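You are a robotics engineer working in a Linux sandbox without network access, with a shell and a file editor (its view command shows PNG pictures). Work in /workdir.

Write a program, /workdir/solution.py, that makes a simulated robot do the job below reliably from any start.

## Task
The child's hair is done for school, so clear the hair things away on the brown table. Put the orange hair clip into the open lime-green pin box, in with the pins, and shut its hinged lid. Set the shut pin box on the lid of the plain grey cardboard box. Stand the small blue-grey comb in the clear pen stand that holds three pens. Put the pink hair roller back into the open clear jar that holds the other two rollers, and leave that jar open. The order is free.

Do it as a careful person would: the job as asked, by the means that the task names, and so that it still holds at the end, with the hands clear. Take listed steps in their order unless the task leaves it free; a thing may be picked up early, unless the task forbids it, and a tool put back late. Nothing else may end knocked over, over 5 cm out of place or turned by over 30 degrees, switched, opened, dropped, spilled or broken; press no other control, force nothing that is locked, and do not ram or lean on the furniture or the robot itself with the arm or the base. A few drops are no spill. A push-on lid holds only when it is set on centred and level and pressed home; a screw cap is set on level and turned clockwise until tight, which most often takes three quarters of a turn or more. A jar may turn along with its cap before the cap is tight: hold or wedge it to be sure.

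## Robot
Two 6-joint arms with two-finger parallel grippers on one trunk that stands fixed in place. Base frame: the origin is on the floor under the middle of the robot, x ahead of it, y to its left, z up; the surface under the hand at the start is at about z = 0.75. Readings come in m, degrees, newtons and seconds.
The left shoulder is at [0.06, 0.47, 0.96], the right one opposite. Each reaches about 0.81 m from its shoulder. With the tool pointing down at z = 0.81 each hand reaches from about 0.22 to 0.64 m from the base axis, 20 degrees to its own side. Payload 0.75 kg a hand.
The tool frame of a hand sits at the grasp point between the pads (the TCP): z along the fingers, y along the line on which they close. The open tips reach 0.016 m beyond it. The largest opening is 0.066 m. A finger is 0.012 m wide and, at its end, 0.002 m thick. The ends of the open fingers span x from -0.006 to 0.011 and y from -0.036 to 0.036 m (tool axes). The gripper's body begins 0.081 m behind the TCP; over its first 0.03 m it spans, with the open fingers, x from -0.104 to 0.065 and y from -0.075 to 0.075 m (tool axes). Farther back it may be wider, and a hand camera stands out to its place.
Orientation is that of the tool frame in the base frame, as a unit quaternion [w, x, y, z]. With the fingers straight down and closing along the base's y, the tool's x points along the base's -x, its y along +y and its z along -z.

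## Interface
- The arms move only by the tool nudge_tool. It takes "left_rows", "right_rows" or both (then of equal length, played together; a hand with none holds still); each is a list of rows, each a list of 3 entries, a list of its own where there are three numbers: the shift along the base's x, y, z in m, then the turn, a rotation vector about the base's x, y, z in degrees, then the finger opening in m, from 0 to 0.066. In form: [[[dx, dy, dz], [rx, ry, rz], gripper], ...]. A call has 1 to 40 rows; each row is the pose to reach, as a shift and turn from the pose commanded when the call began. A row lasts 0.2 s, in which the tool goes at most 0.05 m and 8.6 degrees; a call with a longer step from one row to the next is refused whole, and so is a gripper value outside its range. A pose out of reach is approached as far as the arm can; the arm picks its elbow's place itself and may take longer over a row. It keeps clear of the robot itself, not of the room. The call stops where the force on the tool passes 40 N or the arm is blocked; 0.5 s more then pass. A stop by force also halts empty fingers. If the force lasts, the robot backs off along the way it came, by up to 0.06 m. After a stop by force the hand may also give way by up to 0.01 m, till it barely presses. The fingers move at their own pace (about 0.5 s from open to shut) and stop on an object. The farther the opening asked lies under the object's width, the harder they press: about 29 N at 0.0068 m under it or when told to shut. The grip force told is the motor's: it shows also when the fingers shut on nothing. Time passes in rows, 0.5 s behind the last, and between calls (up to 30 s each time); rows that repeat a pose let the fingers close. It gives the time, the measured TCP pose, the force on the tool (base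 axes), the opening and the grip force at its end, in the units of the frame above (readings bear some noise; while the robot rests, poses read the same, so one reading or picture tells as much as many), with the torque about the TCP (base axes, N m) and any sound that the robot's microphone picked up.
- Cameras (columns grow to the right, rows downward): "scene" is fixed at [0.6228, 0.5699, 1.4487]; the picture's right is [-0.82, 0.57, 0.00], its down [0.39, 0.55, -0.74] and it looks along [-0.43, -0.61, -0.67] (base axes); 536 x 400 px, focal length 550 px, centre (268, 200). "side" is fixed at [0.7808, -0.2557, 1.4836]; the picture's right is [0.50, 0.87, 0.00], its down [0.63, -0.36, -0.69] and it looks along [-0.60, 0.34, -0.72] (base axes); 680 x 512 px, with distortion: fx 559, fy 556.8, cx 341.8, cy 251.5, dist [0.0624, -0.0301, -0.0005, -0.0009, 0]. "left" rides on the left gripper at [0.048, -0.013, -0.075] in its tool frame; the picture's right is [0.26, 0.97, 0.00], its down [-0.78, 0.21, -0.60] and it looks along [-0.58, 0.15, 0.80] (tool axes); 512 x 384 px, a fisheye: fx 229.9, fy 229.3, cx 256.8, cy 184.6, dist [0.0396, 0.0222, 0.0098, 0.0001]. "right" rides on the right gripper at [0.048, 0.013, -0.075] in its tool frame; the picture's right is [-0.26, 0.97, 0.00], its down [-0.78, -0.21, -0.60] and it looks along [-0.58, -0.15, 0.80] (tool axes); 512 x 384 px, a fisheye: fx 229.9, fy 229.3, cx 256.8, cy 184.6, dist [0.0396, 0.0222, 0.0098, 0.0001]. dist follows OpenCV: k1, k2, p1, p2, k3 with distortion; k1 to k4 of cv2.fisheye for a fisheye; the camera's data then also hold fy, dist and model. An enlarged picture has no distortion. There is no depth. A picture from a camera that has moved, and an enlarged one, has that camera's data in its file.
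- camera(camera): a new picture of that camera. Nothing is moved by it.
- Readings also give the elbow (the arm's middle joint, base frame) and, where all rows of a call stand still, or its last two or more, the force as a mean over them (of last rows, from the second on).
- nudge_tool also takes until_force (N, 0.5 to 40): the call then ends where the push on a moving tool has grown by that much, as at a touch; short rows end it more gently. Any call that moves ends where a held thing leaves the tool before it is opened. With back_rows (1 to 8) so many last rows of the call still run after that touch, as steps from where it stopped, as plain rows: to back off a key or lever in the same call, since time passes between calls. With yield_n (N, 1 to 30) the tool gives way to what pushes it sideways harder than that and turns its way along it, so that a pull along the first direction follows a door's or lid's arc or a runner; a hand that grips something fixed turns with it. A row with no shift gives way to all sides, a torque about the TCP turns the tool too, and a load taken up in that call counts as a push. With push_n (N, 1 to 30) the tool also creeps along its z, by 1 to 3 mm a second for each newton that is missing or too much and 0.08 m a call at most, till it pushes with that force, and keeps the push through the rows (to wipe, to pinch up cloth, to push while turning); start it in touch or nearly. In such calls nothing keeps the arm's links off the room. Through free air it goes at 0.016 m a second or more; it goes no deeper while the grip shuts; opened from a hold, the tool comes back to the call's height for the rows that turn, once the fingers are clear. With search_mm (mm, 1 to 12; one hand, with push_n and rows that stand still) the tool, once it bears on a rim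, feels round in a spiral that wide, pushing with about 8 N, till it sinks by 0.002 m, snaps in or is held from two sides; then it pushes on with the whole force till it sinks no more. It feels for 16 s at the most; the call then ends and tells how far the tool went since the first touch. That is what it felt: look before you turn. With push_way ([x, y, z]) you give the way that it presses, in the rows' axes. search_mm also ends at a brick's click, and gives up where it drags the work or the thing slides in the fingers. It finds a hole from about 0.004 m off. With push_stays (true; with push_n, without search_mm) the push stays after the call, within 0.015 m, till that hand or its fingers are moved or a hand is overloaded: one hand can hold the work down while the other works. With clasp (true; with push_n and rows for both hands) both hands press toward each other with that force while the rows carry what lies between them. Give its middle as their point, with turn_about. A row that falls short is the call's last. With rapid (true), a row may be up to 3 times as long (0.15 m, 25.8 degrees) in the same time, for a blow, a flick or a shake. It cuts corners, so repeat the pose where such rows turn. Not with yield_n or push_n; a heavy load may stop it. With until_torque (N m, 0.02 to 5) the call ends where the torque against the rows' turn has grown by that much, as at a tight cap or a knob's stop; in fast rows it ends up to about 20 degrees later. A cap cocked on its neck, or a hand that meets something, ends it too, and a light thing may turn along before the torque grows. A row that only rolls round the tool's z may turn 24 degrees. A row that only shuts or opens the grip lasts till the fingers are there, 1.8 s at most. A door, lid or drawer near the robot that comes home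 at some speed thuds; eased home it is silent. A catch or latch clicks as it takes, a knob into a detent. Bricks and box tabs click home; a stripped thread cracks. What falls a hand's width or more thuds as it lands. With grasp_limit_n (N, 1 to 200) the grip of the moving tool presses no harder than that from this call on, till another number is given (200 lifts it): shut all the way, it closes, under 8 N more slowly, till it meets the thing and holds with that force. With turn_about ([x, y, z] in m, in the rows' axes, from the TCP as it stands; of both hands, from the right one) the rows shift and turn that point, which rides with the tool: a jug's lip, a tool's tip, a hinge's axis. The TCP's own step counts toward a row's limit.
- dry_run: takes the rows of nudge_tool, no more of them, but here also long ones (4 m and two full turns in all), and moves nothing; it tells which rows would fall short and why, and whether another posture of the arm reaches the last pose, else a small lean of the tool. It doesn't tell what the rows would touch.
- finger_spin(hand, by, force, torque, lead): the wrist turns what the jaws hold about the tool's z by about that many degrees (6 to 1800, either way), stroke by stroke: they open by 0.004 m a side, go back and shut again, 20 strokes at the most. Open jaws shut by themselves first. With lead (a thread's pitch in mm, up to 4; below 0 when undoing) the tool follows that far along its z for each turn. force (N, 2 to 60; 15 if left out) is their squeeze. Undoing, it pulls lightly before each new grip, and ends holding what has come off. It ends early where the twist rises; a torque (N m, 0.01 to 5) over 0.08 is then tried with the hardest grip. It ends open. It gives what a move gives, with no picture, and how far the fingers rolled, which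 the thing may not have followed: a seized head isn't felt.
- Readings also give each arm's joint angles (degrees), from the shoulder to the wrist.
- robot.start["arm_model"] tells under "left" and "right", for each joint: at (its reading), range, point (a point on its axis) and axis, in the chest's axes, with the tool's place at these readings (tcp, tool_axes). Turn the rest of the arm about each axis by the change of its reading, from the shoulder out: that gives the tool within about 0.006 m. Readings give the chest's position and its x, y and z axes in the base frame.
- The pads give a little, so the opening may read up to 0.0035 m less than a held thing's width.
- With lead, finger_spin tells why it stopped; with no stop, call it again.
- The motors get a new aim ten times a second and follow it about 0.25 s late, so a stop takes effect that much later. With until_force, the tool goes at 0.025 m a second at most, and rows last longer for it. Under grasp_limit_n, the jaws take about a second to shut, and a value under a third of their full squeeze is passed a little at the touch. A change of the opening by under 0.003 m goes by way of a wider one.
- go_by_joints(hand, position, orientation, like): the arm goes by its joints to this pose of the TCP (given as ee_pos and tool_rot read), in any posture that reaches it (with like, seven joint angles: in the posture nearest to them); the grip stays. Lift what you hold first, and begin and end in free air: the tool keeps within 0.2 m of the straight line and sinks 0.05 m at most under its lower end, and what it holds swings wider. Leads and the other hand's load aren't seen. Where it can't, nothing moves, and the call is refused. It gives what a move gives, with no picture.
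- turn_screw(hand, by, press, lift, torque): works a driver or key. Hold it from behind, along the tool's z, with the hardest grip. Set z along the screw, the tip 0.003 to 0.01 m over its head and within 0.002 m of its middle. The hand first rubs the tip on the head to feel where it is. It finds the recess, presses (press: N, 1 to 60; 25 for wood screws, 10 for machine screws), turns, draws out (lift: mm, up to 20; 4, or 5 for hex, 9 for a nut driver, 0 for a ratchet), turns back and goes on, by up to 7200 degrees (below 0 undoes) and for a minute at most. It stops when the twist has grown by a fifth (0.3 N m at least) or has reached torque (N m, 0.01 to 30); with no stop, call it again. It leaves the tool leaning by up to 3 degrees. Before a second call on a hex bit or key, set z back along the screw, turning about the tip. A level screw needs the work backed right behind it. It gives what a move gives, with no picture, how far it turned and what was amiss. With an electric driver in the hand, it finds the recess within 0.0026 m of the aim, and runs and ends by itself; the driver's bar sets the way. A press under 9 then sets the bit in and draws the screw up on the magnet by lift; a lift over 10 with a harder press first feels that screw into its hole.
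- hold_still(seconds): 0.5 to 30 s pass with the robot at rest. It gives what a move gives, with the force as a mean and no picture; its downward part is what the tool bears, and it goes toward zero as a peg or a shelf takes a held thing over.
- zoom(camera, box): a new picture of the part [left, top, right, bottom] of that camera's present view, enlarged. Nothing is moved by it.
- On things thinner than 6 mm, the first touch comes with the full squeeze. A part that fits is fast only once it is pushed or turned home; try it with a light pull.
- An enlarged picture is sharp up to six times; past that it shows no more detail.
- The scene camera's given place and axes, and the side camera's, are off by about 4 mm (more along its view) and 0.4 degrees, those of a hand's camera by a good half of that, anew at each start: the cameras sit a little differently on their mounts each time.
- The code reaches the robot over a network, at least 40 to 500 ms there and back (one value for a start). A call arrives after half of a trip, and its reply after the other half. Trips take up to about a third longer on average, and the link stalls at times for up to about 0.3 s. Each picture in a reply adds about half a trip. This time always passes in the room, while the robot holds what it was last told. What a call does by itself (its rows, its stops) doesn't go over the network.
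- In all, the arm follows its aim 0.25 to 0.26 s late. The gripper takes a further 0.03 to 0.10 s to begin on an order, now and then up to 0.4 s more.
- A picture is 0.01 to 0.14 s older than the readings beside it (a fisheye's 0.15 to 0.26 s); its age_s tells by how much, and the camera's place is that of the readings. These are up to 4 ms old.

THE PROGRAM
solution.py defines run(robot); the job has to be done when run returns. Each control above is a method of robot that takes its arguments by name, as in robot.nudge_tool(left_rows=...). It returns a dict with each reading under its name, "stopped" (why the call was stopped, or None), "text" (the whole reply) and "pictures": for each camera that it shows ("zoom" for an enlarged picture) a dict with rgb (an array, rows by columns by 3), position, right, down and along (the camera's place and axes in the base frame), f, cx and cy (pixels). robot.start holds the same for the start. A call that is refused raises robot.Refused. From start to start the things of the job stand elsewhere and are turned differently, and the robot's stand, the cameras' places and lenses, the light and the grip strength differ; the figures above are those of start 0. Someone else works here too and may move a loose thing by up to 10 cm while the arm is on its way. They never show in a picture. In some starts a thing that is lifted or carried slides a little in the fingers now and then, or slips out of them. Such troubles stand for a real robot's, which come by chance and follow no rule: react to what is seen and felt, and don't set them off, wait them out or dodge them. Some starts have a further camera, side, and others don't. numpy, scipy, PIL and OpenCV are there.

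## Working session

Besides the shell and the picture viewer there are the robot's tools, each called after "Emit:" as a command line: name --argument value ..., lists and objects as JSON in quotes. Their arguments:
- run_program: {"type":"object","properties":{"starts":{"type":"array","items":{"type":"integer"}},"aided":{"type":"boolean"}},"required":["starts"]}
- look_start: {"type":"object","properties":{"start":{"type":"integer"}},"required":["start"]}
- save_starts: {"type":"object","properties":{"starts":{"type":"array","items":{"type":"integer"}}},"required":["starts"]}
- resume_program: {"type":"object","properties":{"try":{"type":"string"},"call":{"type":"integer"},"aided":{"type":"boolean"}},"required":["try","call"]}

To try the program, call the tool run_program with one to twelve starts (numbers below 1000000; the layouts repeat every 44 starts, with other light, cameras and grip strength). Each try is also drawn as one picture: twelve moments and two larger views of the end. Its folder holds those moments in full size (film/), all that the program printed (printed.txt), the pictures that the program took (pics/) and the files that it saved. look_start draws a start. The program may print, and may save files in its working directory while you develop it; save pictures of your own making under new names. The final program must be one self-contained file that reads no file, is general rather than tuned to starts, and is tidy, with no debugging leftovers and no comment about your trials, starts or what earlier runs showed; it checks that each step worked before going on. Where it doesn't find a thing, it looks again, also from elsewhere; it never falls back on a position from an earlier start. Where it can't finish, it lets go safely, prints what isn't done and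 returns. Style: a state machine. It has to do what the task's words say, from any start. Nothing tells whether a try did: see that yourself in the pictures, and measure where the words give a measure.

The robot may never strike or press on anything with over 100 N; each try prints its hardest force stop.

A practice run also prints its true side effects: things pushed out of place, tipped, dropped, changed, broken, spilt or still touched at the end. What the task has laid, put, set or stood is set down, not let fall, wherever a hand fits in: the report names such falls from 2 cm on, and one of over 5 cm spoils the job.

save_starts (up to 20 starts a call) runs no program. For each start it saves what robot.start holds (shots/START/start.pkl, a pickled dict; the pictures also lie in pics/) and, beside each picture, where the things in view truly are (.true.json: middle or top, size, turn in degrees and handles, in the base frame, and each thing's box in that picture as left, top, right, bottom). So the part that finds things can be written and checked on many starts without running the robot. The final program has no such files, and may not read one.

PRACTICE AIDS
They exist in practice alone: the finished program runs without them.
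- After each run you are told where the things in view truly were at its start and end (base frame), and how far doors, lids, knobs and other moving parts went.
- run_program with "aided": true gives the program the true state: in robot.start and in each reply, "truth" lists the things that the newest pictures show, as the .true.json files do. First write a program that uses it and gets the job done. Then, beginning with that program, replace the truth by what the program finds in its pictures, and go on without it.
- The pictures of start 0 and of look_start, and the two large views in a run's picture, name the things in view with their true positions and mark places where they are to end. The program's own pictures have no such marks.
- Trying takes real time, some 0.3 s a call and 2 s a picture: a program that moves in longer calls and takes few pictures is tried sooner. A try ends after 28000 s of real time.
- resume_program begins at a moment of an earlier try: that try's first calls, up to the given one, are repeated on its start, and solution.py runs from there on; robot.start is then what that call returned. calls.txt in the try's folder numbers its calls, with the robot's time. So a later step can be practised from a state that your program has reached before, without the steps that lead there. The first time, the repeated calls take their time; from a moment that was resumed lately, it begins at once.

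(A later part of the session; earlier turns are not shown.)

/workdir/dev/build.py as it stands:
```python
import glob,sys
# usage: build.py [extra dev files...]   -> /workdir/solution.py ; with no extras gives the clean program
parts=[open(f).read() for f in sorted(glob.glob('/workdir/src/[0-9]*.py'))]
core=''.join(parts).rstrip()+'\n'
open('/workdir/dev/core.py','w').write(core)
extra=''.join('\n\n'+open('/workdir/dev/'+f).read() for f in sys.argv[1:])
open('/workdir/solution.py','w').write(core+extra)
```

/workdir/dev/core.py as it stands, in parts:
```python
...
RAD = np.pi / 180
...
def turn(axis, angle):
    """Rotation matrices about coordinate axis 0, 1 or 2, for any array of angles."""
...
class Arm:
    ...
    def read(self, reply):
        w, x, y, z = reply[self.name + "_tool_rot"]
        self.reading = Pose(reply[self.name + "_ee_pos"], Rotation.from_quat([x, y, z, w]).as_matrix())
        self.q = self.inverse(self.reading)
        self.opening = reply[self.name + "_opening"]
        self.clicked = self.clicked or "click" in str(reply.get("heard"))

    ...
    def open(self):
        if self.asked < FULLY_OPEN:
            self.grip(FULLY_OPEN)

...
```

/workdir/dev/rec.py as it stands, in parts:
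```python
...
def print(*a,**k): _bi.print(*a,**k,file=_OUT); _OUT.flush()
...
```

```bash
cd /workdir/dev && cat k4.py; cat ../src/70_scene.py; ls ../shots | wc -l
```

```text
# offline: plans the whole job on true places. usage: k4.py 'starts' [elbow low]
from k2 import *
import core
KNOWN=set(NAMES.values())|{'pin box lid','pen','gift box','jar roller','hair pin','orange hair clip jaw'}
def setup(s,low=None):
    st=load(s); R=type('R',(),{'start':st}); job=Job(R); T=things(s); S,B=scene(s); sc=job.scene
    if len(S)<7: return None
    sc.things=S; extra=[ROBOT_BODY]
    sc.contents['stand']=np.vstack([SHAPES['dividers'].body()]+[rod(*p) for p in PENS])
    sc.contents['jar']=np.vstack([SHAPES['roller'].body()+o for o in([-0.0075,0.0135,0.004],[0.0155,0,0.004])])
    for n,L in T.items():
        t=L[0]
        if n in KNOWN: continue
        if 'own_corners' in t:
            for c in (np.array(t['own_corners']),np.array(t['corners'])*[1,1,0]+[0,0,0.79]):
                u,v=grid(np.linspace(0,1,8),np.linspace(0,1,20)).T[:,:,None]; extra.append((c[0]*(1-u)+c[1]*u)*(1-v)+(c[3]*(1-u)+c[2]*u)*v)
    sc.clutter=np.vstack(extra)
    if low:
        for a in job.arms: a.low[2]=low*RAD
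    job.use=lambda arm:setattr(job,'arm',arm)
    return job
def sim(s,low=None):
    job=setup(s,low)
    if job is None: return '%2d incomplete'%s
    sc=job.scene; out='%2d'%s
    for k in range(12):
        try: r=job.choose()
        except Trouble as t: return out+' TROUBLE '+str(t)
        if r==job.finish: return out
        job.tries[job.step]+=0; p,n=job.plan,job.name; a=p.arm
        def d(H): return '%.0f/e%.0f'%(np.arccos(-H.R[2,2])/RAD,a.joints_for(H)[2]/RAD)
        if p.grasp is None:
            out+=' | lid %s %.1f %s'%(a.name[0],p.cost,d(p.place)); sc.things[n]=sc.things[n]._replace(angle=0.0); sc.latched=True; job.done.add('lid'); continue
        out+=' | %s%s %s %.1f %s>%s'%(n[-4:].strip(),'' if job.holder else '*',a.name[0],p.cost,d(sc.pose(n)@p.grasp),d(p.place@p.grasp))
        pose=p.place if job.holder else standing(*p.place.apply(SHAPES[n].solids[0]).mean(0)[:2],p.place.yaw)
        sc.things[n]=sc.things[n]._replace(pose=pose)
        if job.holder: job.done.add(n); sc.stow(n)
    return out+' ENDLESS'
if __name__=='__main__':
    for s in eval(sys.argv[1]): print(sim(s,float(sys.argv[2]) if len(sys.argv)>2 else None),flush=True)


# ---------------------------------------------------------------- what is known of the table

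# The least quality at which a fit counts as the thing, in the order in which things are looked for.
CONVINCING = {"pin box": 0.25, "grey box": 0.25, "jar": 0.2, "stand": 0.2, "comb": 0.28, "clip": 0.15, "roller": 0.22}
HOLDERS = {"roller": "jar", "comb": "stand", "clip": "pin box", "pin box": "grey box"}
ON_ITS_SIDE = Pose([0, 0, ROLLER_RADIUS], turn(1, np.pi / 2)) @ Pose([0, 0, -ROLLER_HEIGHT / 2])
PEN_CAPS = grid(*[np.arange(-0.05, 0.05, 0.003)] * 2, np.arange(0.09, 0.125, 0.008))
STAND_INSIDE = grid(*[np.arange(-0.03, 0.031, 0.003)] * 2, np.arange(0.02, 0.08, 0.006))
EVERYWHERE = np.array([0.42, 0.04]), np.array([0.25, 0.44])
NOTHING = Sighting(Pose(), 0.0, 0.0)


def best_of(sightings):
    return max(sightings, key=lambda seen: seen.quality, default=NOTHING)


def shape_of(name, pose):
    return SHAPES["ring" if name == "roller" and upright(pose) else name]


def regions(name, views):
    """Where to look for a thing, as middles and spans: for a clear holder, around what it holds."""
    if name == "jar":
        return [(seen.pose.p, 0.02) for seen in candidates(views, SHAPES["ring"], 4, *EVERYWHERE, TABLE + JAR_FLOOR)]
    if name == "stand":
        xs, ys = (np.arange(middle - span, middle + span, 0.003) for middle, span in zip(*EVERYWHERE))
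        caps = np.max([strength(views, orangeness, grid(xs, ys, [TABLE + z]).reshape(len(xs), -1, 3))
                       for z in np.arange(0.095, 0.125, 0.006)], 0)
        return [(np.array([xs[i], ys[j]]), 0.035) for i, j in peaks(caps, 4, 20)]
    return [EVERYWHERE]


def rings_in(views, jar):
    """The rollers that stand in the jar."""
    rough = candidates(views, SHAPES["ring"], 5, jar.p, 0.025, TABLE + JAR_FLOOR)
    fine = [fit(views, SHAPES["ring"], seen.pose, on_table(0.001, 0)) for seen in rough]
    rings = []
    for seen in sorted(fine, key=lambda seen: -seen.quality):
        if (seen.quality > 0.18 and norm(seen.pose.p - jar.p) < 0.025
                and all(norm(seen.pose.p - ring.p) > 0.018 for ring in rings)):
            rings.append(seen.pose)
    return rings


class Scene:
    """The job's things with what they hold, and the heights of everything else."""

    def __init__(self):
        self.table = TableMap()
        self.things, self.contents = {}, {}
        self.latched = False
        self.clutter = ROBOT_BODY

    def pose(self, name):
        if name not in self.things:
            raise Trouble(f"the {name} has not been found")
        return self.things[name].pose

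    def body(self, name):
        points = SHAPES[name].body(self.things[name].angle)
        return self.pose(name).apply(np.vstack([points, self.contents.get(name, points[:0])]))

    def points(self, *but):
        return np.vstack([self.clutter] + [self.body(name) for name in self.things if name not in but])

    def is_apart(self, name):
        """Tells whether the thing is known to be away from its holder."""
        return name in self.things and norm((self.pose(name).p - self.pose(HOLDERS[name]).p)[:2]) > 0.04

    def _vacant(self, name, pose):
        return all(norm((pose.p - seen.pose.p)[:2]) > 0.8 * (SHAPES[name].girth + SHAPES[other].girth)
                   for other, seen in self.things.items() if other != name)

    def _guesses(self, name, views, near, span, lying=False):
        """Rough sightings of a thing, in each way that it may be turned."""
        form = name if name != "roller" else "lying roller" if lying else "ring"
        quarters = {"pin box": range(4), "clip": (0, 2)}.get(name, [0])
        angles = np.array([0, 35, 70, 100]) * RAD if name == "pin box" and not self.latched else [0.0]
        rough = [seen for seen in candidates(views, SHAPES[form], 6, near, span) if self._vacant(name, seen.pose)]
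        return [Sighting(seen.pose @ standing(0, 0, quarter * np.pi / 2, 0) @ (ON_ITS_SIDE if lying else Pose()), angle, 0)
                for seen in rough[:4] if seen.quality > 0.6 * rough[0].quality for quarter in quarters for angle in angles]

    def refit(self, name, views, seen, spread=1.0):
        shape = shape_of(name, seen.pose)
        twist = 0 if shape.turns == 0 and upright(seen.pose) else 4 * RAD
        return fit(views, shape, seen.pose, on_table(0.003, twist) * spread, seen.angle, 0 if self.latched else 6 * RAD * spread)

    def _best_guess(self, name, views, guesses):
        """The best fit among the guesses; the jar must hold rollers and the stand pens."""
        found = [self.refit(name, views, guess, 1.5) for guess in guesses]
        if name == "jar":
            found = [seen for seen in found if rings_in(views, seen.pose)]
        if name == "stand":
            found = [seen for seen in found if strength(views, orangeness, seen.pose.apply(PEN_CAPS)[None]).max() > 0.1]
        return best_of(found)

    def find(self, name, views):
        """Looks for a thing anywhere within reach; tells whether it is there."""
        self.things.pop(name, None)
        self.latched &= name != "pin box"
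        for lying in (False, True)[:1 + (name == "roller")]:
            guesses = [guess for region in regions(name, views) for guess in self._guesses(name, views, *region, lying)]
            seen = self._best_guess(name, views, guesses)
            if seen.quality > CONVINCING[name]:
                self.things[name] = seen
                return True
        return False

    def follow(self, name, views):
        """Finds a thing again at or near its last place; tells whether it is there."""
        last = self.things[name]
        here = self.refit(name, views, last)
        away = [guess for guess in self._guesses(name, views, last.pose.p, 0.12, not upright(last.pose))
                if norm((guess.pose.p - here.pose.p)[:2]) > 0.005 or here.quality < 1.3 * CONVINCING[name]]
        there = self._best_guess(name, views, away)
        seen = there if there.quality > 1.15 * here.quality else here
        if seen.quality < CONVINCING[name] * (0.7 if seen is here else 1):
            return False
        step = 2 * np.pi / (SHAPES[name].turns or 360)
        back = step * np.round(wrap(last.pose.yaw - seen.pose.yaw) / step) if upright(seen.pose) else 0
        self.things[name] = seen._replace(pose=seen.pose @ standing(0, 0, back, 0))
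        return True

    def confirm(self, name, view):
        """Tells whether the view plainly shows the thing in its place."""
        seen = self.refit(name, [view], self.things[name])
        if seen.quality < CONVINCING[name] or norm(seen.pose.p - self.pose(name).p) > 0.003:
            return False
        self.things[name] = seen
        return True

    def is_stowed(self, name, views):
        """Tells whether the thing is seen where it is to end."""
        holder = self.pose(HOLDERS[name])
        if name == "roller":
            return self.study_jar(views) > 2
        if name == "comb":
            return max(strength([view], deep_blue, holder.apply(STAND_INSIDE)[None]).mean() for view in views) > 0.03
        floor, tilt = (BOX_FLOOR, 8) if name == "clip" else (GREY_BOX_HEIGHT, 1)
        rough = [seen.pose @ standing(0, 0, yaw, 0) for seen in candidates(views, SHAPES[name], 2, holder.p, 0.025, TABLE + floor)
                 for yaw in np.arange(0, 2 * np.pi, np.pi if name == "clip" else np.pi / 2)]
        seen = best_of(fit(views, SHAPES[name], pose, pivoting(pose, pose, [0.003, 0.003, 0.001], [tilt, tilt, 5]))
                       for pose in rough)
        if seen.quality < CONVINCING[name]:
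            return False
        self.things[name], placed = seen, holder.inv() @ seen.pose
        if name == "clip":
            return (np.abs(placed.apply(SHAPES[name].solids[0])) < [0.0315, 0.028, 0.027]).all()
        return (np.abs(placed.p[:2]) < [0.025, 0.018]).all()

    def study_jar(self, views):
        """Notes where the rollers in the jar stand; gives their number."""
        jar = self.pose("jar")
        rings = rings_in(views, jar)
        if len(rings) >= 2:
            self.contents["jar"] = np.vstack([(jar.inv() @ ring).apply(SHAPES["roller"].body()) for ring in rings])
        return len(rings)

    def study_stand(self, views):
        """Notes which way round the stand's dividers are and how its pens lean."""
        turned = [self.pose("stand") @ standing(0, 0, quarter * np.pi / 2, 0) for quarter in range(4)]
        stand = max(turned, key=lambda pose: fit(views, SHAPES["dividers"], pose, on_table(0.0006, 0.3 * RAD)).quality)
        pens = [np.linspace(foot, top, 30)[:, None] + circle(PEN_RADIUS, 0)[::3] for foot, top in find_pens(views, stand)]
        self.things["stand"] = self.things["stand"]._replace(pose=stand)
        self.contents["stand"] = np.vstack([SHAPES["dividers"].body(), np.reshape(pens, (-1, 3))])

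    def stow(self, name):
        """Counts a thing among its holder's contents from now on."""
        if name in self.things:
            points = self.pose(HOLDERS[name]).inv().apply(self.body(name))
            self.contents[HOLDERS[name]] = np.vstack([points, self.contents.get(HOLDERS[name], points[:0])])
            del self.things[name]

    def map_clutter(self, views):
        """Whatever no picture sees bare wood through is taken as filled, from the table up."""
        xs, ys, zs = np.arange(0.18, 0.82, 0.004), np.arange(-0.44, 0.56, 0.004), np.arange(0.002, 0.14, 0.005)
        voxels = grid(xs, ys, TABLE + zs).reshape(len(xs), -1, 3)
        free = sum(view.sample(cv2.erode(np.float32(view.bare()), np.ones((2, 2))), voxels) > 0.98 for view in views)
        heights = 0.005 * np.cumprod(free.reshape(len(xs), len(ys), -1) == 0, 2).sum(2)
        cells = grid(xs, ys)
        known = cKDTree(np.vstack([[0, 0, 0]] + [self.body(name) for name in self.things])[:, :2]).query(cells)[0] < 0.014
        known = binary_fill_holes(known.reshape(heights.shape))
        heights *= ~known & self.table.covers(cells, 0.02).reshape(heights.shape)
        heights = heights[:len(xs) // 2 * 2, :len(ys) // 2 * 2].reshape(len(xs) // 2, 2, -1, 2).max((1, 3)).ravel()
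        tops = np.c_[grid(xs[1::2] - 0.002, ys[1::2] - 0.002), heights]
        columns = np.vstack([tops - depth * UP for depth in np.arange(0, 0.14, 0.04)])
        self.clutter = np.vstack([ROBOT_BODY, columns[columns[:, 2] > 0.001] + TABLE * UP])

    def free_spots(self, name):
        """Poses on the bare table with room for the thing, and a cost for each that falls with the room."""
        spots = grid(np.arange(0.22, 0.6, 0.02), np.arange(-0.3, 0.4, 0.02))
        radius = norm(SHAPES[name].points[:, :2]).max()
        gaps = cKDTree(self.points(name)[:, :2]).query(spots)[0] - radius
        good = (gaps > 0.012) & self.table.covers(spots, radius + 0.035)
        index, yaw = grid(np.flatnonzero(good), np.arange(12) * np.pi / 6).T
        return standing(*spots[index.astype(int)].T, yaw), 3 * np.clip(1 - gaps[index.astype(int)] / 0.07, 0, 1) ** 2
60
```

```bash
cd /workdir/dev && python3 build.py && sed -i 's/^if __name__==.__main__.:/if __name__=="__main__":\n    import os\n    if os.environ.get("PATCH"): exec(os.environ["PATCH"])/' k4.py && tail -5 k4.py && export OMP_NUM_THREADS=1 && time ( python3 k4.py 'range(0,44,2)' > /tmp/a0.txt & python3 k4.py 'range(1,44,2)' > /tmp/a1.txt; wait ); sort -n /tmp/a0.txt /tmp/a1.txt > /tmp/base.txt; grep -n 'box\*.*\(clip\|lid\)' /tmp/base.txt | sed 's/^[0-9]*://; s/| \(ller\|comb\)[^|]*//g' | cut -c1-200; grep -c TROUBLE /tmp/base.txt
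```

```text
    return out+' ENDLESS'
if __name__=="__main__":
    import os
    if os.environ.get("PATCH"): exec(os.environ["PATCH"])
    for s in eval(sys.argv[1]): print(sim(s,float(sys.argv[2]) if len(sys.argv)>2 else None),flush=True)
 1 | box* r 11.5 22/e45>22/e89 | clip r 2.7 15/e87>15/e60 | lid r 0.4 30/e113 | box l 4.8 25/e61>25/e57
 3 | clip r 5.0 35/e72>35/e51 | box* r 9.3 40/e56>40/e62 | lid l 1.2 19/e74 | box l 4.7 20/e76>20/e56
13 | box* r 7.5 28/e52>28/e92 | clip r 2.9 12/e69>12/e59 | lid l 0.8 15/e82 | box l 4.7 20/e70>20/e56
17 | clip r 7.8 31/e100>42/e52 | box* l 9.0 22/e53>22/e56 | lid l 1.0 19/e62 | box l 4.5 15/e64>15/e56
18 | box* r 8.1 28/e57>28/e86 | clip r 6.7 45/e54>34/e92 | lid r 0.4 30/e73 | box l 5.3 25/e56>25/e57
19 | clip r 4.4 40/e70>29/e56 | box* r 11.0 22/e48>22/e92 | lid l 0.6 15/e99 | box l 5.8 25/e58>25/e55
20 | box* r 10.8 22/e48>22/e89 | clip r 4.0 31/e61>31/e70 | lid r 0.4 30/e113 | box l 4.8 25/e61>25/e57
30 | box* r 11.1 22/e47>22/e91 | clip r 2.9 5/e60>5/e62 | lid r 0.4 30/e110 | box l 4.7 20/e63>20/e57
32 | clip r 3.2 15/e82>15/e53 | box* r 7.5 9/e58>9/e64 | lid l 0.7 15/e99 | box l 5.7 25/e89>25/e53
33 | box* r 8.5 17/e44>17/e88 | clip r 3.3 10/e69>10/e59 | lid r 0.4 15/e92 | box l 4.8 25/e57>25/e62
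34 | box* r 7.5 17/e51>17/e87 | clip r 3.1 15/e70>15/e58 | lid r 0.4 15/e104 | box l 5.3 35/e57>35/e80
35 | box* r 6.3 15/e51>15/e62 | clip r 7.8 37/e45>26/e83 | lid r 0.5 30/e53 | box l 4.5 10/e57>10/e69
38 | box* r 6.1 9/e60>9/e65 | clip r 8.8 21/e47>22/e53 | lid r 0.4 15/e83 | box l 4.7 20/e69>20/e55
1
real	2m38.338s
user	4m50.627s
sys	0m5.586s
```

```bash
cd /workdir/dev && cat /tmp/base.txt | cut -c1-230; export OMP_NUM_THREADS=1; export PATCH="
op=core.pinches
core.pinches=lambda s,p,r=(0,): op(s,p,(0,) if tuple(r)==(-8,0,8) else r)"; ( python3 k4.py '[1,3,13,17,18,19,20]' > /tmp/a0.txt & python3 k4.py '[30,32,33,34,35,38]' > /tmp/a1.txt; wait ); echo; sort -n /tmp/a0.txt /tmp/a1.txt |  sed 's/| \(ller\|comb\)[^|]*//g' | cut -c1-200
```

```text
 0 | ller l 5.7 24/e61>24/e85 | comb l 3.2 10/e114>70/e134 | clip r 2.8 10/e85>10/e71 | lid r 0.5 30/e122 | box l 4.5 30/e63>30/e58
 1 | ller* r 9.1 12/e56>12/e82 | ller l 5.6 24/e63>24/e70 | comb l 2.7 10/e80>70/e73 | box* r 11.5 22/e45>22/e89 | clip r 2.7 15/e87>15/e60 | lid r 0.4 30/e113 | box l 4.8 25/e61>25/e57
 2 | ller l 6.2 24/e85>24/e83 | comb l 3.2 5/e134>75/e137 | clip r 3.3 26/e96>26/e63 | lid r 0.4 15/e83 | box l 5.5 25/e60>25/e57
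 3 | ller l 7.7 30/e52>30/e89 | comb l 2.7 5/e96>75/e93 | clip r 5.0 35/e72>35/e51 | box* r 9.3 40/e56>40/e62 | lid l 1.2 19/e74 | box l 4.7 20/e76>20/e56
 4 | ller* r 8.9 12/e70>12/e76 | ller l 5.6 24/e58>24/e70 | comb l 2.7 10/e80>70/e73 | clip r 3.8 16/e86>16/e55 | lid r 0.6 30/e52 | box* r 9.1 10/e56>10/e78 | box l 5.2 30/e55>30/e56
 5 | ller* r 9.0 6/e98>6/e61 | ller l 5.7 24/e81>24/e57 | comb l 3.0 5/e116>75/e119 | clip r 3.0 5/e125>5/e75 | lid r 0.4 15/e97 | box r 5.0 45/e119>45/e53
 6 | ller* r 8.9 12/e60>12/e67 | ller l 5.9 24/e59>24/e86 | comb l 2.7 5/e97>75/e93 | clip r 5.9 40/e62>40/e61 | lid r 1.2 45/e54 | box* r 10.0 30/e54>30/e79 | box l 4.9 30/e72>30/e51
 7 | ller* r 8.9 12/e65>12/e80 | ller l 5.7 24/e63>24/e88 | comb l 2.7 10/e95>70/e88 | clip r 4.8 31/e68>26/e59 | lid r 0.9 45/e74 | box* r 9.2 20/e59>20/e83 | box l 4.5 15/e109>15/e62
 8 | ller l 5.4 24/e70>24/e56 | comb l 3.0 10/e94>70/e114 | clip r 3.2 5/e78>5/e99 | lid r 0.4 15/e95 | box r 5.0 25/e66>25/e59
 9 | ller l 5.6 24/e59>24/e80 | comb l 3.2 5/e134>75/e137 | clip r 3.0 20/e109>20/e58 | lid l 0.4 30/e92 | box l 7.3 20/e42>20/e51
10 | ller l 5.8 24/e74>24/e78 | comb l 3.2 5/e134>75/e137 | clip r 4.3 35/e117>35/e56 | lid l 0.4 30/e82 | box* l 8.5 10/e76>10/e83 | box l 4.8 25/e95>25/e59
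11 | ller* r 8.8 12/e75>12/e73 | ller l 5.6 24/e58>24/e71 | comb l 2.7 10/e80>70/e73 | clip r 4.6 26/e90>26/e53 | lid r 0.5 30/e66 | box* r 9.1 35/e77>35/e70 | box l 4.7 25/e69>25/e57
12 | ller l 6.2 24/e96>24/e82 | comb l 3.2 10/e114>70/e134 | clip r 3.7 26/e92>26/e64 | lid r 0.5 30/e89 | box r 4.7 40/e88>40/e54
13 | ller l 5.8 24/e53>24/e87 | comb l 2.7 5/e96>75/e93 | box* r 7.5 28/e52>28/e92 | clip r 2.9 12/e69>12/e59 | lid l 0.8 15/e82 | box l 4.7 20/e70>20/e56
14 | ller l 5.7 24/e97>24/e84 | comb l 3.2 10/e114>70/e134 | clip r 2.9 10/e91>10/e58 | lid r 0.4 15/e53 | box r 6.6 45/e118>45/e56
15 | ller l 5.5 24/e87>24/e82 | comb l 3.2 10/e114>70/e134 | clip r 2.6 15/e93>15/e60 | lid r 0.4 30/e55 | box r 5.2 45/e115>45/e56
16 | ller l 5.6 24/e83>24/e85 | comb l 3.2 10/e114>70/e134 | clip r 2.9 15/e82>15/e88 | lid r 1.5 12/e123 | box r 4.9 45/e121>45/e60
17 | ller l 7.5 30/e50>30/e103 | comb l 2.8 10/e110>70/e106 | clip r 7.8 31/e100>42/e52 | box* l 9.0 22/e53>22/e56 | lid l 1.0 19/e62 | box l 4.5 15/e64>15/e56
18 | ller* r 9.0 12/e62>12/e82 | ller l 5.6 24/e58>24/e70 | comb l 2.7 10/e80>70/e73 | box* r 8.1 28/e57>28/e86 | clip r 6.7 45/e54>34/e92 | lid r 0.4 30/e73 | box l 5.3 25/e56>25/e57
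19 | ller* r 8.9 12/e75>12/e76 | ller l 5.6 24/e57>24/e70 | comb l 2.7 10/e80>70/e73 | clip r 4.4 40/e70>29/e56 | box* r 11.0 22/e48>22/e92 | lid l 0.6 15/e99 | box l 5.8 25/e58>25/e55
20 | ller* r 8.8 12/e73>12/e80 | ller l 5.6 24/e58>24/e70 | comb l 2.7 10/e80>70/e73 | box* r 10.8 22/e48>22/e89 | clip r 4.0 31/e61>31/e70 | lid r 0.4 30/e113 | box l 4.8 25/e61>25/e57
21 | ller* r 9.0 12/e114>12/e88 | ller l 5.7 24/e75>24/e58 | comb l 3.0 10/e94>70/e114 | clip r 2.9 12/e85>12/e95 | lid r 0.6 15/e127 | box r 4.6 30/e120>30/e57
22 | ller l 6.1 24/e87>24/e87 | comb l 3.2 10/e114>70/e134 | clip r 5.9 13/e98>13/e81 | lid r 0.4 15/e99 | box r 5.2 45/e129>45/e56
23 | ller l 5.6 24/e111>24/e93 | comb l 4.8 5/e128>75/e149 | clip r 3.1 10/e93>10/e59 | lid r 0.9 45/e68 | box* r 8.0 10/e69>10/e63 | box l 4.4 25/e67>25/e56
24 | comb l 2.8 5/e82>75/e79 | clip r 11.1 46/e68>45/e52 | lid r 0.5 30/e77 TROUBLE no way is seen to put the roller into the jar or to set the pin box on the grey box
25 | ller l 5.6 24/e57>24/e69 | comb l 2.8 5/e82>75/e79 | clip r 3.4 26/e63>26/e81 | lid r 1.0 45/e78 | box* r 9.2 10/e65>10/e56 | box l 5.5 35/e56>35/e60
26 | ller l 8.9 24/e46>24/e71 | comb l 2.8 5/e82>75/e79 | clip r 8.4 16/e56>34/e52 | lid r 0.8 45/e82 | box* r 9.5 35/e56>35/e86 | box l 5.3 25/e114>25/e54
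27 | ller l 5.6 24/e73>24/e86 | comb l 2.7 5/e96>75/e93 | clip r 3.7 26/e54>26/e64 | lid r 0.4 30/e64 | box* r 8.8 20/e70>20/e68 | box l 5.1 10/e99>10/e49
28 | ller* r 9.7 12/e64>12/e75 | ller l 5.6 24/e78>24/e88 | comb l 2.7 10/e95>70/e88 | clip r 4.1 16/e60>16/e70 | lid r 0.4 15/e78 | box* r 8.1 10/e77>10/e77 | box l 4.7 25/e61>25/e62
29 | ller l 5.9 24/e61>24/e88 | comb l 2.7 5/e96>75/e93 | clip r 2.4 15/e74>15/e71 | lid l 2.6 30/e68 | box l 4.8 30/e60>30/e51
30 | ller* r 9.0 24/e55>24/e75 | ller l 5.7 24/e64>24/e88 | comb l 2.7 10/e95>70/e88 | box* r 11.1 22/e47>22/e91 | clip r 2.9 5/e60>5/e62 | lid r 0.4 30/e110 | box l 4.7 20/e63>20/e57
31 | ller l 5.8 24/e78>24/e87 | comb l 2.7 5/e96>75/e93 | clip r 3.0 31/e83>31/e68 | lid r 0.4 30/e80 | box* r 8.5 10/e61>10/e73 | box l 4.7 15/e77>15/e58
32 | ller l 7.2 30/e54>30/e72 | comb l 2.8 5/e82>75/e79 | clip r 3.2 15/e82>15/e53 | box* r 7.5 9/e58>9/e64 | lid l 0.7 15/e99 | box l 5.7 25/e89>25/e53
33 | ller* r 8.9 12/e84>12/e79 | ller l 6.0 24/e57>24/e88 | comb l 2.7 10/e95>70/e88 | box* r 8.5 17/e44>17/e88 | clip r 3.3 10/e69>10/e59 | lid r 0.4 15/e92 | box l 4.8 25/e57>25/e62
34 | ller* r 9.6 12/e81>12/e86 | ller l 6.0 24/e55>24/e88 | comb l 2.8 10/e95>70/e88 | box* r 7.5 17/e51>17/e87 | clip r 3.1 15/e70>15/e58 | lid r 0.4 15/e104 | box l 5.3 35/e57>35/e80
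35 | ller l 5.6 24/e87>24/e101 | comb l 2.8 10/e110>70/e106 | box* r 6.3 15/e51>15/e62 | clip r 7.8 37/e45>26/e83 | lid r 0.5 30/e53 | box l 4.5 10/e57>10/e69
36 | ller* r 8.9 12/e90>12/e91 | ller l 5.7 24/e60>24/e88 | comb l 2.8 10/e95>70/e88 | clip r 3.5 15/e59>15/e52 | lid r 0.4 30/e64 | box* r 8.9 10/e64>10/e76 | box l 4.7 30/e67>30/e52
37 | ller l 6.1 24/e59>24/e84 | comb l 2.7 5/e96>75/e93 | clip r 4.0 12/e60>22/e70 | lid r 0.4 30/e68 | box* r 8.6 10/e66>10/e64 | box l 4.7 25/e61>25/e60
38 | ller l 5.4 24/e82>24/e86 | comb l 2.7 5/e96>75/e93 | box* r 6.1 9/e60>9/e65 | clip r 8.8 21/e47>22/e53 | lid r 0.4 15/e83 | box l 4.7 20/e69>20/e55
39 | ller* r 9.0 12/e71>12/e83 | ller l 5.6 24/e58>24/e71 | comb l 2.7 10/e80>70/e73 | clip r 3.8 20/e93>24/e63 | lid r 5.3 32/e56 | box* r 9.4 30/e77>30/e73 | box l 4.8 25/e57>25/e57
40 | ller l 5.4 24/e70>24/e83 | comb l 3.2 10/e114>70/e134 | clip r 4.0 35/e87>24/e72 | lid r 0.4 30/e73 | box r 6.3 30/e94>30/e46
41 | ller l 5.8 24/e77>24/e89 | comb l 2.7 10/e95>70/e88 | clip r 2.8 10/e73>10/e76 | lid r 0.9 45/e79 | box* r 11.6 10/e81>10/e57 | box l 7.5 45/e54>45/e92
42 | ller l 6.2 24/e72>24/e81 | comb l 3.2 10/e114>70/e134 | clip r 3.3 21/e98>21/e54 | lid r 0.4 15/e90 | box l 4.5 30/e62>30/e57
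43 | ller l 8.8 30/e47>30/e76 | comb l 2.7 10/e80>70/e73 | clip r 4.9 31/e80>42/e56 | lid r 1.2 45/e54 | box* r 11.1 30/e55>30/e89 | box l 4.8 25/e61>25/e57

 1 
 3 | clip r 5.0 35/e72>35/e51 | box* r 12.3 39/e51>39/e72 | lid r 0.4 15/e88 | box l 4.7 20/e62>20/e55
13 | box* r 9.7 33/e50>33/e91 | clip r 2.9 12/e69>12/e59 | lid l 0.8 15/e82 | box l 4.7 20/e70>20/e56
17 | clip r 7.8 31/e100>42/e52 | lid l 9.6 46/e50 | box l 4.5 30/e64>30/e94
18 | clip r 9.3 35/e48>25/e61 | lid r 0.9 45/e74 | box* r 9.7 20/e61>20/e89 | box l 5.3 25/e56>25/e57
19 | clip r 4.4 40/e70>29/e56 TROUBLE no way is seen to shut the pin box
20 | box* r 14.5 15/e33>15/e62 | clip r 3.7 25/e56>25/e93 | lid l 0.6 15/e99 | box l 5.8 25/e58>25/e55
30 
32 | clip r 3.2 15/e82>15/e53 | box* r 7.7 27/e71>27/e72 | lid l 0.7 15/e99 | box l 5.7 25/e89>25/e53
33 | box* r 11.4 15/e37>15/e82 | clip r 3.3 10/e69>10/e59 | lid r 0.4 15/e92 | box l 4.8 25/e57>25/e62
34 | box* r 8.3 15/e51>15/e87 | clip r 3.1 15/e70>15/e58 | lid r 0.4 15/e104 | box l 5.3 35/e57>35/e80
35 | box* r 6.3 15/e51>15/e62 | clip r 7.8 37/e45>26/e83 | lid r 0.5 30/e53 | box l 4.5 10/e57>10/e69
38 | box* r 6.1 9/e60>9/e65 | clip r 8.8 21/e47>22/e53 | lid r 0.4 15/e83 | box l 4.7 20/e69>20/e55
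```

```bash
cd /workdir/dev && cat > x_close.py <<'E'
JOB=[None]
def run(robot):
    def pins(r):
        T=r['truth']; b=[t for t in T if t['name']=='pin box'][0]; a=b['yaw']*RAD
        P=np.array([[*(turn(2,-a)@(np.array(t['centre'])-b['centre']))[:2]*1e3,t['tilt']] for t in T if t['name']=='hair pin'])
        return P,b
    def g(*ops,**k):
        return robot.nudge_tool(right_rows=[[[0,0,0],[0,0,0],o/1e3] for o in ops],**k)
    def moved(a,b):
        A,B=pins(a)[0],pins(b)[0]
        return np.array([np.hypot(*(A[:,:2]-p[:2]).T).min() for p in B]).round(1), B[:,2]
    r=g(8,8)
    def cycle(tag,close):
        nonlocal r
        t0=r['t']; c=close(); o=g(*np.linspace(0.5,8,20).tolist())
        print(tag,'t %.1f'%(c['t']-t0),'open %.1f F %.0f'%(c['right_opening']*1e3,c['right_grip_force']),'box t%d y%d'%(pins(c)[1]['tilt'],pins(c)[1]['yaw']),'close',*moved(r,c),'release %.1f'%(o['right_opening']*1e3),*moved(c,o),'y%d'%pins(o)[1]['yaw']); r=o
    for i in range(6): cycle('ramp.25',lambda:g(*np.arange(7,-0.1,-0.25).tolist(),0,0,grasp_limit_n=20))
    for i in range(6): cycle('ramp.5',lambda:g(*np.arange(7,-0.1,-0.5).tolist(),0,0,grasp_limit_n=20))
    for i in range(4): cycle('lim1',lambda:(g(0,0,0,grasp_limit_n=1),g(0,0,0,grasp_limit_n=20))[1])
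    for i in range(4): cycle('direct',lambda:g(0,0,0,grasp_limit_n=20))
E
python3 build.py x_close.py rec.py
```

```text
(no output)
```

Emit:
resume_program --try "025_start24" --call 129 --aided true

```text
start 24: the program ran to its end; ended at 483 s after 45 calls; force stops 0; side effects: hair pin tipped; hair pin tipped; picture: runs/029_start24/film.png
truly, at the start (base frame, m): orange hair clip middle [0.656, -0.175, 0.751], turned -142.0 degrees; pin box middle [0.606, -0.109, 0.76], turned 168.0 degrees; pin box lid middle [0.598, -0.148, 0.799], turned to 101.1 degrees (shut 0.0, open 115.0); gift box lid middle [0.636, 0.128, 0.811], turned -45.0 degrees; fine comb middle [0.319, 0.036, 0.751], turned -45.0 degrees; pen stand middle [0.417, 0.177, 0.788], turned -45.0 degrees; hair roller middle [0.449, -0.148, 0.78], turned 110.0 degrees; roller jar middle [0.495, 0.071, 0.794], turned -45.0 degrees; pen middle [0.408, 0.176, 0.812], turned -42.0 degrees; pen middle [0.431, 0.153, 0.811], turned -46.0 degrees; pen middle [0.416, 0.193, 0.808], turned -44.0 degrees; hair roller middle [0.48, 0.075, 0.784], turned -99.0 degrees; hair roller middle [0.506, 0.082, 0.784], turned -99.0 degrees; charging plug middle [0.48, 0.261, 0.753], turned -174.0 degrees; folded notice middle [0.339, 0.401, 0.765], its own corners [[0.305, 0.317, 0.75], [0.331, 0.32, 0.807], [0.314, 0.479, 0.807], [0.288, 0.476, 0.75]], 53% lying open
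truly, at the end (base frame, m): orange hair clip middle [0.656, -0.175, 0.751], turned -142.0 degrees; pin box middle [0.604, -0.099, 0.76], turned 166.0 degrees; pin box lid middle [0.593, -0.144, 0.796], turned to 115.0 degrees (shut 0.0, open 115.0); gift box lid middle [0.636, 0.128, 0.811], turned -45.0 degrees; fine comb middle [0.41, 0.162, 0.801], turned -43.0 degrees; pen stand middle [0.417, 0.177, 0.788], turned -45.0 degrees; hair roller middle [0.497, 0.053, 0.784], turned 121.0 degrees; roller jar middle [0.496, 0.07, 0.794], turned -49.0 degrees; hair pin middle [0.595, -0.077, 0.765], turned -23.0 degrees; hair pin middle [0.605, -0.092, 0.756], turned 14.0 degrees; hair pin middle [0.606, -0.111, 0.755], turned -43.0 degrees; orange hair clip jaw middle [0.654, -0.177, 0.758], turned to -0.0 degrees (shut 0.0, open 26.0); hair roller middle [0.508, 0.08, 0.784], turned -104.0 degrees; hair roller middle [0.482, 0.075, 0.784], turned -102.0 degrees; gift box middle [0.636, 0.128, 0.779], turned -45.0 degrees; dressing comb middle [0.741, 0.065, 0.752], turned 26.0 degrees
truly, parts that move: pin box lid turns from 0 (shut) to 115 (open) degrees: 101.1 at the start, 101.1 to 115 on the way, 115 at the end; orange hair clip jaw turns from 0 (shut) to 26 (open) degrees: -0 at the start, -0 to -0 on the way, -0 at the end
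```

```bash
cat /workdir/runs/029_start24/out.txt | grep -v '>>' | cut -c1-260
```

```text
ramp.25 t 7.8 open 1.9 F 20 box t7 y167 close [ 2.7  4.1 20.8] [33.  7. 25.] release 7.6 [ 5.1  2.2 13. ] [ 0.  0. 11.] y167
ramp.25 t 8.0 open 1.8 F 20 box t7 y167 close [2. 2. 1.] [ 7.  7. 15.] release 6.8 [1. 1. 0.] [ 0.  0. 10.] y167
ramp.25 t 7.6 open 1.7 F 21 box t7 y167 close [20.1 21.6  4. ] [ 25. 173. 149.] release 7.1 [1.4 1.4 1. ] [ 24. 180. 157.] y167
ramp.25 t 12.6 open 1.8 F 20 box t7 y167 close [ 3.6 11.7 15.1] [173.   7.   3.] release 7.2 [ 1.8  1.5 10.8] [180.  90.   0.] y168
ramp.25 t 10.3 open 2.1 F 21 box t7 y168 close [1.4 0.  0. ] [173.  97.   7.] release 7.0 [ 5.2  6.8 11.7] [180. 180.   0.] y169
ramp.25 t 7.5 open 2.2 F 21 box t7 y168 close [ 3.3  5.1 11.8] [173. 173.   8.] release 8.9 [ 4.9  8.6 13.1] [113.  91.   0.] y169
ramp.5 t 7.1 open 2.2 F 20 box t7 y168 close [2.9 2.5 3.2] [108. 101.   7.] release 7.2 [0.8 2.8 7.9] [95.  0.  8.] y170
ramp.5 t 5.1 open 2.0 F 21 box t7 y168 close [ 2.1 12.3  4.8] [ 94. 152. 157.] release 7.5 [2.  6.3 5. ] [94. 86. 90.] y168
ramp.5 t 4.9 open 2.2 F 20 box t7 y167 close [2.9 2.6 2.6] [94. 95. 83.] release 6.7 [3.  1.4 1. ] [94. 92. 90.] y167
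ramp.5 t 6.1 open 1.9 F 21 box t7 y168 close [ 3.2 12.2  6.1] [ 94. 173.   7.] release 7.9 [1.9 1.3 5.9] [ 94. 180.   0.] y170
ramp.5 t 4.5 open 1.9 F 20 box t7 y168 close [2.1 1.4 2.2] [ 94. 173.   7.] release 8.7 [3.6 7.2 4.6] [ 94. 172. 180.] y169
ramp.5 t 5.9 open 2.0 F 20 box t8 y167 close [4.2 4.5 3. ] [ 95. 148. 172.] release 7.9 [1.6 3.6 0.8] [150.  94. 180.] y169
lim1 t 3.0 open 2.0 F 18 box t7 y167 close [3.6 3.6 1.6] [ 95. 171. 173.] release 8.3 [ 4.  8. 11.] [ 95. 180. 109.] y169
lim1 t 3.2 open 2.1 F 18 box t7 y168 close [1.3 1.1 1.8] [ 95. 173.  93.] release 8.1 [3.  1.4 1. ] [ 94. 180.  97.] y168
lim1 t 3.0 open 2.0 F 18 box t7 y167 close [4.1 5.9 4.8] [ 95.   7. 173.] release 7.1 [2.2 0.  0. ] [ 94.   0. 180.] y167
lim1 t 2.6 open 2.1 F 20 box t7 y167 close [2.2 1.4 0. ] [ 95.   7. 173.] release 6.5 [2.3 2.3 4.9] [ 95.   0. 180.] y165
direct t 1.9 open 2.2 F 20 box t8 y168 close [ 2.1  3.8 22.5] [ 95. 172. 149.] release 7.8 [2.3 0.1 0.7] [ 96. 180.  98.] y167
direct t 1.4 open 2.2 F 20 box t8 y167 close [ 2.2 10.   3.6] [ 95.  34. 152.] release 6.4 [ 2.7  1.4 11.1] [ 95. 160.  34.] y168
direct t 1.8 open 2.0 F 20 box t7 y167 close [1.9 0.8 1.7] [ 96. 173.  85.] release 8.5 [4.9 5.3 2.7] [105. 180.  90.] y170
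direct t 1.8 open 2.3 F 20 box t7 y167 close [0.6 2.1 3.8] [119. 173.  85.] release 7.6 [28.5 11.8  4.6] [155.   3. 180.] y166
real 176 s, cpu 0 s, calls 46
```

```bash
cd /workdir/dev && python3 - <<'E'
s=open('x_close.py').read()
i=s.index("    r=g(8,8)")
s=s[:i]+'''    r=g(8,8,grasp_limit_n=200)
    def cycle(tag,close):
        nonlocal r
        t0=r['t']; c=close(); o=g(7,7,7,grasp_limit_n=200)
        print(tag,'t %.1f'%(c['t']-t0),'open %.1f F %.0f'%(c['right_opening']*1e3,c['right_grip_force']),'box t%d y%d'%(pins(c)[1]['tilt'],pins(c)[1]['yaw']),'close',*moved(r,c),'release %.1f'%(o['right_opening']*1e3),*moved(c,o),'y%d'%pins(o)[1]['yaw']); r=o
    for w in (3.2,2.5,2.0,1.5):
        for i in range(4): cycle('to %.1f'%w,lambda:g(w,w,w))
    for w in (2.5,1.5):
        for i in range(3): cycle('lim5 to %.1f'%w,lambda:g(w,w,w,grasp_limit_n=5))
    for i in range(4): cycle('3.1,0',lambda:(g(3.1,3.1,3.1),g(0,0,0,grasp_limit_n=20))[1])
'''
open('x_close.py','w').write(s)
E
python3 build.py x_close.py rec.py
```

```text
(no output)
```

Emit:
resume_program --try "025_start24" --call 129 --aided true

```text
start 24: the program ran to its end; ended at 363 s after 57 calls; force stops 0; side effects: hair pin tipped; pin box is still touched; hair pin is still touched; picture: runs/030_start24/film.png
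truly, at the start (base frame, m): orange hair clip middle [0.656, -0.175, 0.751], turned -142.0 degrees; pin box middle [0.606, -0.109, 0.76], turned 168.0 degrees; pin box lid middle [0.598, -0.148, 0.799], turned to 101.1 degrees (shut 0.0, open 115.0); gift box lid middle [0.636, 0.128, 0.811], turned -45.0 degrees; fine comb middle [0.319, 0.036, 0.751], turned -45.0 degrees; pen stand middle [0.417, 0.177, 0.788], turned -45.0 degrees; hair roller middle [0.449, -0.148, 0.78], turned 110.0 degrees; roller jar middle [0.495, 0.071, 0.794], turned -45.0 degrees; pen middle [0.408, 0.176, 0.812], turned -42.0 degrees; pen middle [0.431, 0.153, 0.811], turned -46.0 degrees; pen middle [0.416, 0.193, 0.808], turned -44.0 degrees; hair roller middle [0.48, 0.075, 0.784], turned -99.0 degrees; hair roller middle [0.506, 0.082, 0.784], turned -99.0 degrees; charging plug middle [0.48, 0.261, 0.753], turned -174.0 degrees; folded notice middle [0.339, 0.401, 0.765], its own corners [[0.305, 0.317, 0.75], [0.331, 0.32, 0.807], [0.314, 0.479, 0.807], [0.288, 0.476, 0.75]], 53% lying open
truly, at the end (base frame, m): orange hair clip middle [0.656, -0.175, 0.751], turned -142.0 degrees; pin box middle [0.606, -0.095, 0.76], turned 162.0 degrees; pin box lid middle [0.591, -0.139, 0.796], turned to 115.0 degrees (shut 0.0, open 115.0); gift box lid middle [0.636, 0.128, 0.811], turned -45.0 degrees; fine comb middle [0.41, 0.162, 0.801], turned -43.0 degrees; pen stand middle [0.417, 0.177, 0.788], turned -45.0 degrees; hair roller middle [0.497, 0.053, 0.784], turned 121.0 degrees; roller jar middle [0.496, 0.07, 0.794], turned -49.0 degrees; hair pin middle [0.596, -0.103, 0.78], turned 168.0 degrees; hair pin middle [0.537, -0.113, 0.751], turned 178.0 degrees; hair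 pin middle [0.543, -0.126, 0.751], turned -11.0 degrees; orange hair clip jaw middle [0.654, -0.177, 0.758], turned to -0.0 degrees (shut 0.0, open 26.0); hair roller middle [0.508, 0.08, 0.784], turned -104.0 degrees; hair roller middle [0.482, 0.075, 0.784], turned -102.0 degrees; gift box middle [0.636, 0.128, 0.779], turned -45.0 degrees; dressing comb middle [0.741, 0.065, 0.752], turned 26.0 degrees
truly, parts that move: pin box lid turns from 0 (shut) to 115 (open) degrees: 101.1 at the start, 101.1 to 115 on the way, 115 at the end; orange hair clip jaw turns from 0 (shut) to 26 (open) degrees: -0 at the start, -0 to -0 on the way, -0 at the end
```

```bash
cat /workdir/runs/030_start24/out.txt | grep -v '>>' | cut -c1-260
```

```text
to 3.2 t 2.0 open 2.8 F 1 box t7 y168 close [21.1 24.5  6.7] [157.  61. 173.] release 7.8 [4.5 7.3 0.8] [153.  46. 180.] y166
to 3.2 t 2.0 open 2.6 F 1 box t6 y168 close [ 2.3 10.1  4.3] [160. 103.  88.] release 7.8 [8.3 3.8 4. ] [115. 156.  88.] y165
to 3.2 t 2.1 open 2.8 F 1 box t7 y167 close [0.8 0.9 9.9] [ 94. 162.  89.] release 7.4 [2.7 1.7 1.3] [ 94.  90. 156.] y163
to 3.2 t 2.1 open 4.3 F 1 box t1 y169 close [ 4.2  4.7 24.4] [ 94. 159.  92.] release 6.7 [ 2.  18.4 11.5] [94.  0.  0.] y167
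to 2.5 t 1.8 open 2.9 F 2 box t7 y168 close [1.9 1.5 1.3] [94.  0.  0.] release 7.7 [3.7 3.6 4. ] [94.  0.  0.] y164
to 2.5 t 1.7 open 2.6 F 3 box t7 y168 close [4.  3.6 4. ] [94.  0.  0.] release 7.4 [2.9 3.7 3.8] [94.  0.  0.] y165
to 2.5 t 1.9 open 2.7 F 3 box t7 y168 close [2.9 2.8 3. ] [94.  0.  0.] release 7.4 [1.9 2.4 2.3] [94.  0.  0.] y166
to 2.5 t 1.5 open 2.8 F 2 box t7 y168 close [2.1 1.4 1.8] [94.  0.  0.] release 7.8 [1.  1.4 1.4] [94.  0.  0.] y166
to 2.0 t 1.4 open 2.9 F 4 box t8 y167 close [1.  0.2 0.4] [94.  0.  0.] release 7.5 [2.3 2.4 2.3] [94.  0.  0.] y165
to 2.0 t 1.9 open 1.6 F 32 box t8 y168 close [3.  2.2 2.6] [94.  0.  0.] release 7.4 [2.1 1.5 1.5] [95.  0.  0.] y166
to 2.0 t 1.7 open 2.4 F 3 box t8 y168 close [3.4 0.6 0.9] [94.  0.  0.] release 7.4 [3.4 4.5 4.7] [94.  0.  0.] y163
to 2.0 t 1.6 open 2.7 F 4 box t8 y168 close [3.4 4.5 4.7] [94.  0.  0.] release 7.3 [2.4 2.5 2.4] [94.  0.  0.] y166
to 1.5 t 1.4 open 2.5 F 6 box t8 y168 close [2.1 1.5 1.5] [94.  0.  0.] release 7.2 [2.2 3.4 3.7] [94.  0.  0.] y164
to 1.5 t 1.8 open 1.7 F 33 box t8 y168 close [3.5 3.5 4.1] [94.  0.  0.] release 7.7 [4.3 3.5 3.8] [94.  0.  0.] y164
to 1.5 t 1.6 open 1.7 F 33 box t8 y168 close [4.3 2.7 3.3] [94.  0.  0.] release 7.4 [4.5 6.1 6.5] [94.  0.  0.] y161
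to 1.5 t 1.4 open 2.7 F 5 box t8 y168 close [5.4 5.3 5.8] [94.  0.  0.] release 7.3 [3.3 3.8 3.7] [94.  0.  0.] y165
lim5 to 2.5 t 1.2 open 3.1 F 1 box t8 y168 close [3.3 3.8 3.7] [94.  0.  0.] release 8.0 [4.5 4.4 4.6] [94.  0.  0.] y164
lim5 to 2.5 t 1.9 open 2.2 F 33 box t8 y168 close [6.  2.4 3.2] [94.  0.  0.] release 7.4 [3.9 4.  4.5] [94.  0.  0.] y163
lim5 to 2.5 t 1.3 open 2.9 F 11 box t7 y167 close [2.9 3.1 3.2] [94.  0.  0.] release 7.3 [0.9 1.8 1.9] [94.  0.  0.] y168
lim5 to 1.5 t 1.5 open 2.4 F 12 box t8 y168 close [2. 1. 1.] [94.  0.  0.] release 6.7 [2.2 1.4 1.2] [94.  0.  0.] y167
lim5 to 1.5 t 1.4 open 1.9 F 17 box t8 y168 close [2.2 1.4 1.2] [94.  0.  0.] release 6.7 [1.4 2.4 2.2] [94.  0.  0.] y166
lim5 to 1.5 t 1.2 open 2.0 F 18 box t8 y168 close [1.9 2.4 2.2] [94.  0.  0.] release 6.2 [2.8 3.4 3.7] [94.  0.  0.] y163
3.1,0 t 3.2 open 2.2 F 20 box t8 y168 close [3.4 3.4 3.7] [93.  0.  0.] release 5.9 [4.8 3.9 4.4] [94.  0.  0.] y163
3.1,0 t 4.0 open 2.0 F 20 box t8 y168 close [3.4 3.3 3.6] [94.  0.  0.] release 5.9 [1.8 5.2 5.1] [94.  0.  0.] y162
3.1,0 t 3.8 open 2.2 F 20 box t8 y168 close [4.3 3.8 4.2] [94.  0.  0.] release 6.2 [2.7 3.1 3.3] [94.  0.  0.] y164
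3.1,0 t 2.9 open 1.9 F 20 box t8 y168 close [2.1 2.8 2.7] [94.  0.  0.] release 6.1 [2.8 4.3 4.3] [93.  0.  0.] y162
real 80 s, cpu 0 s, calls 58
```

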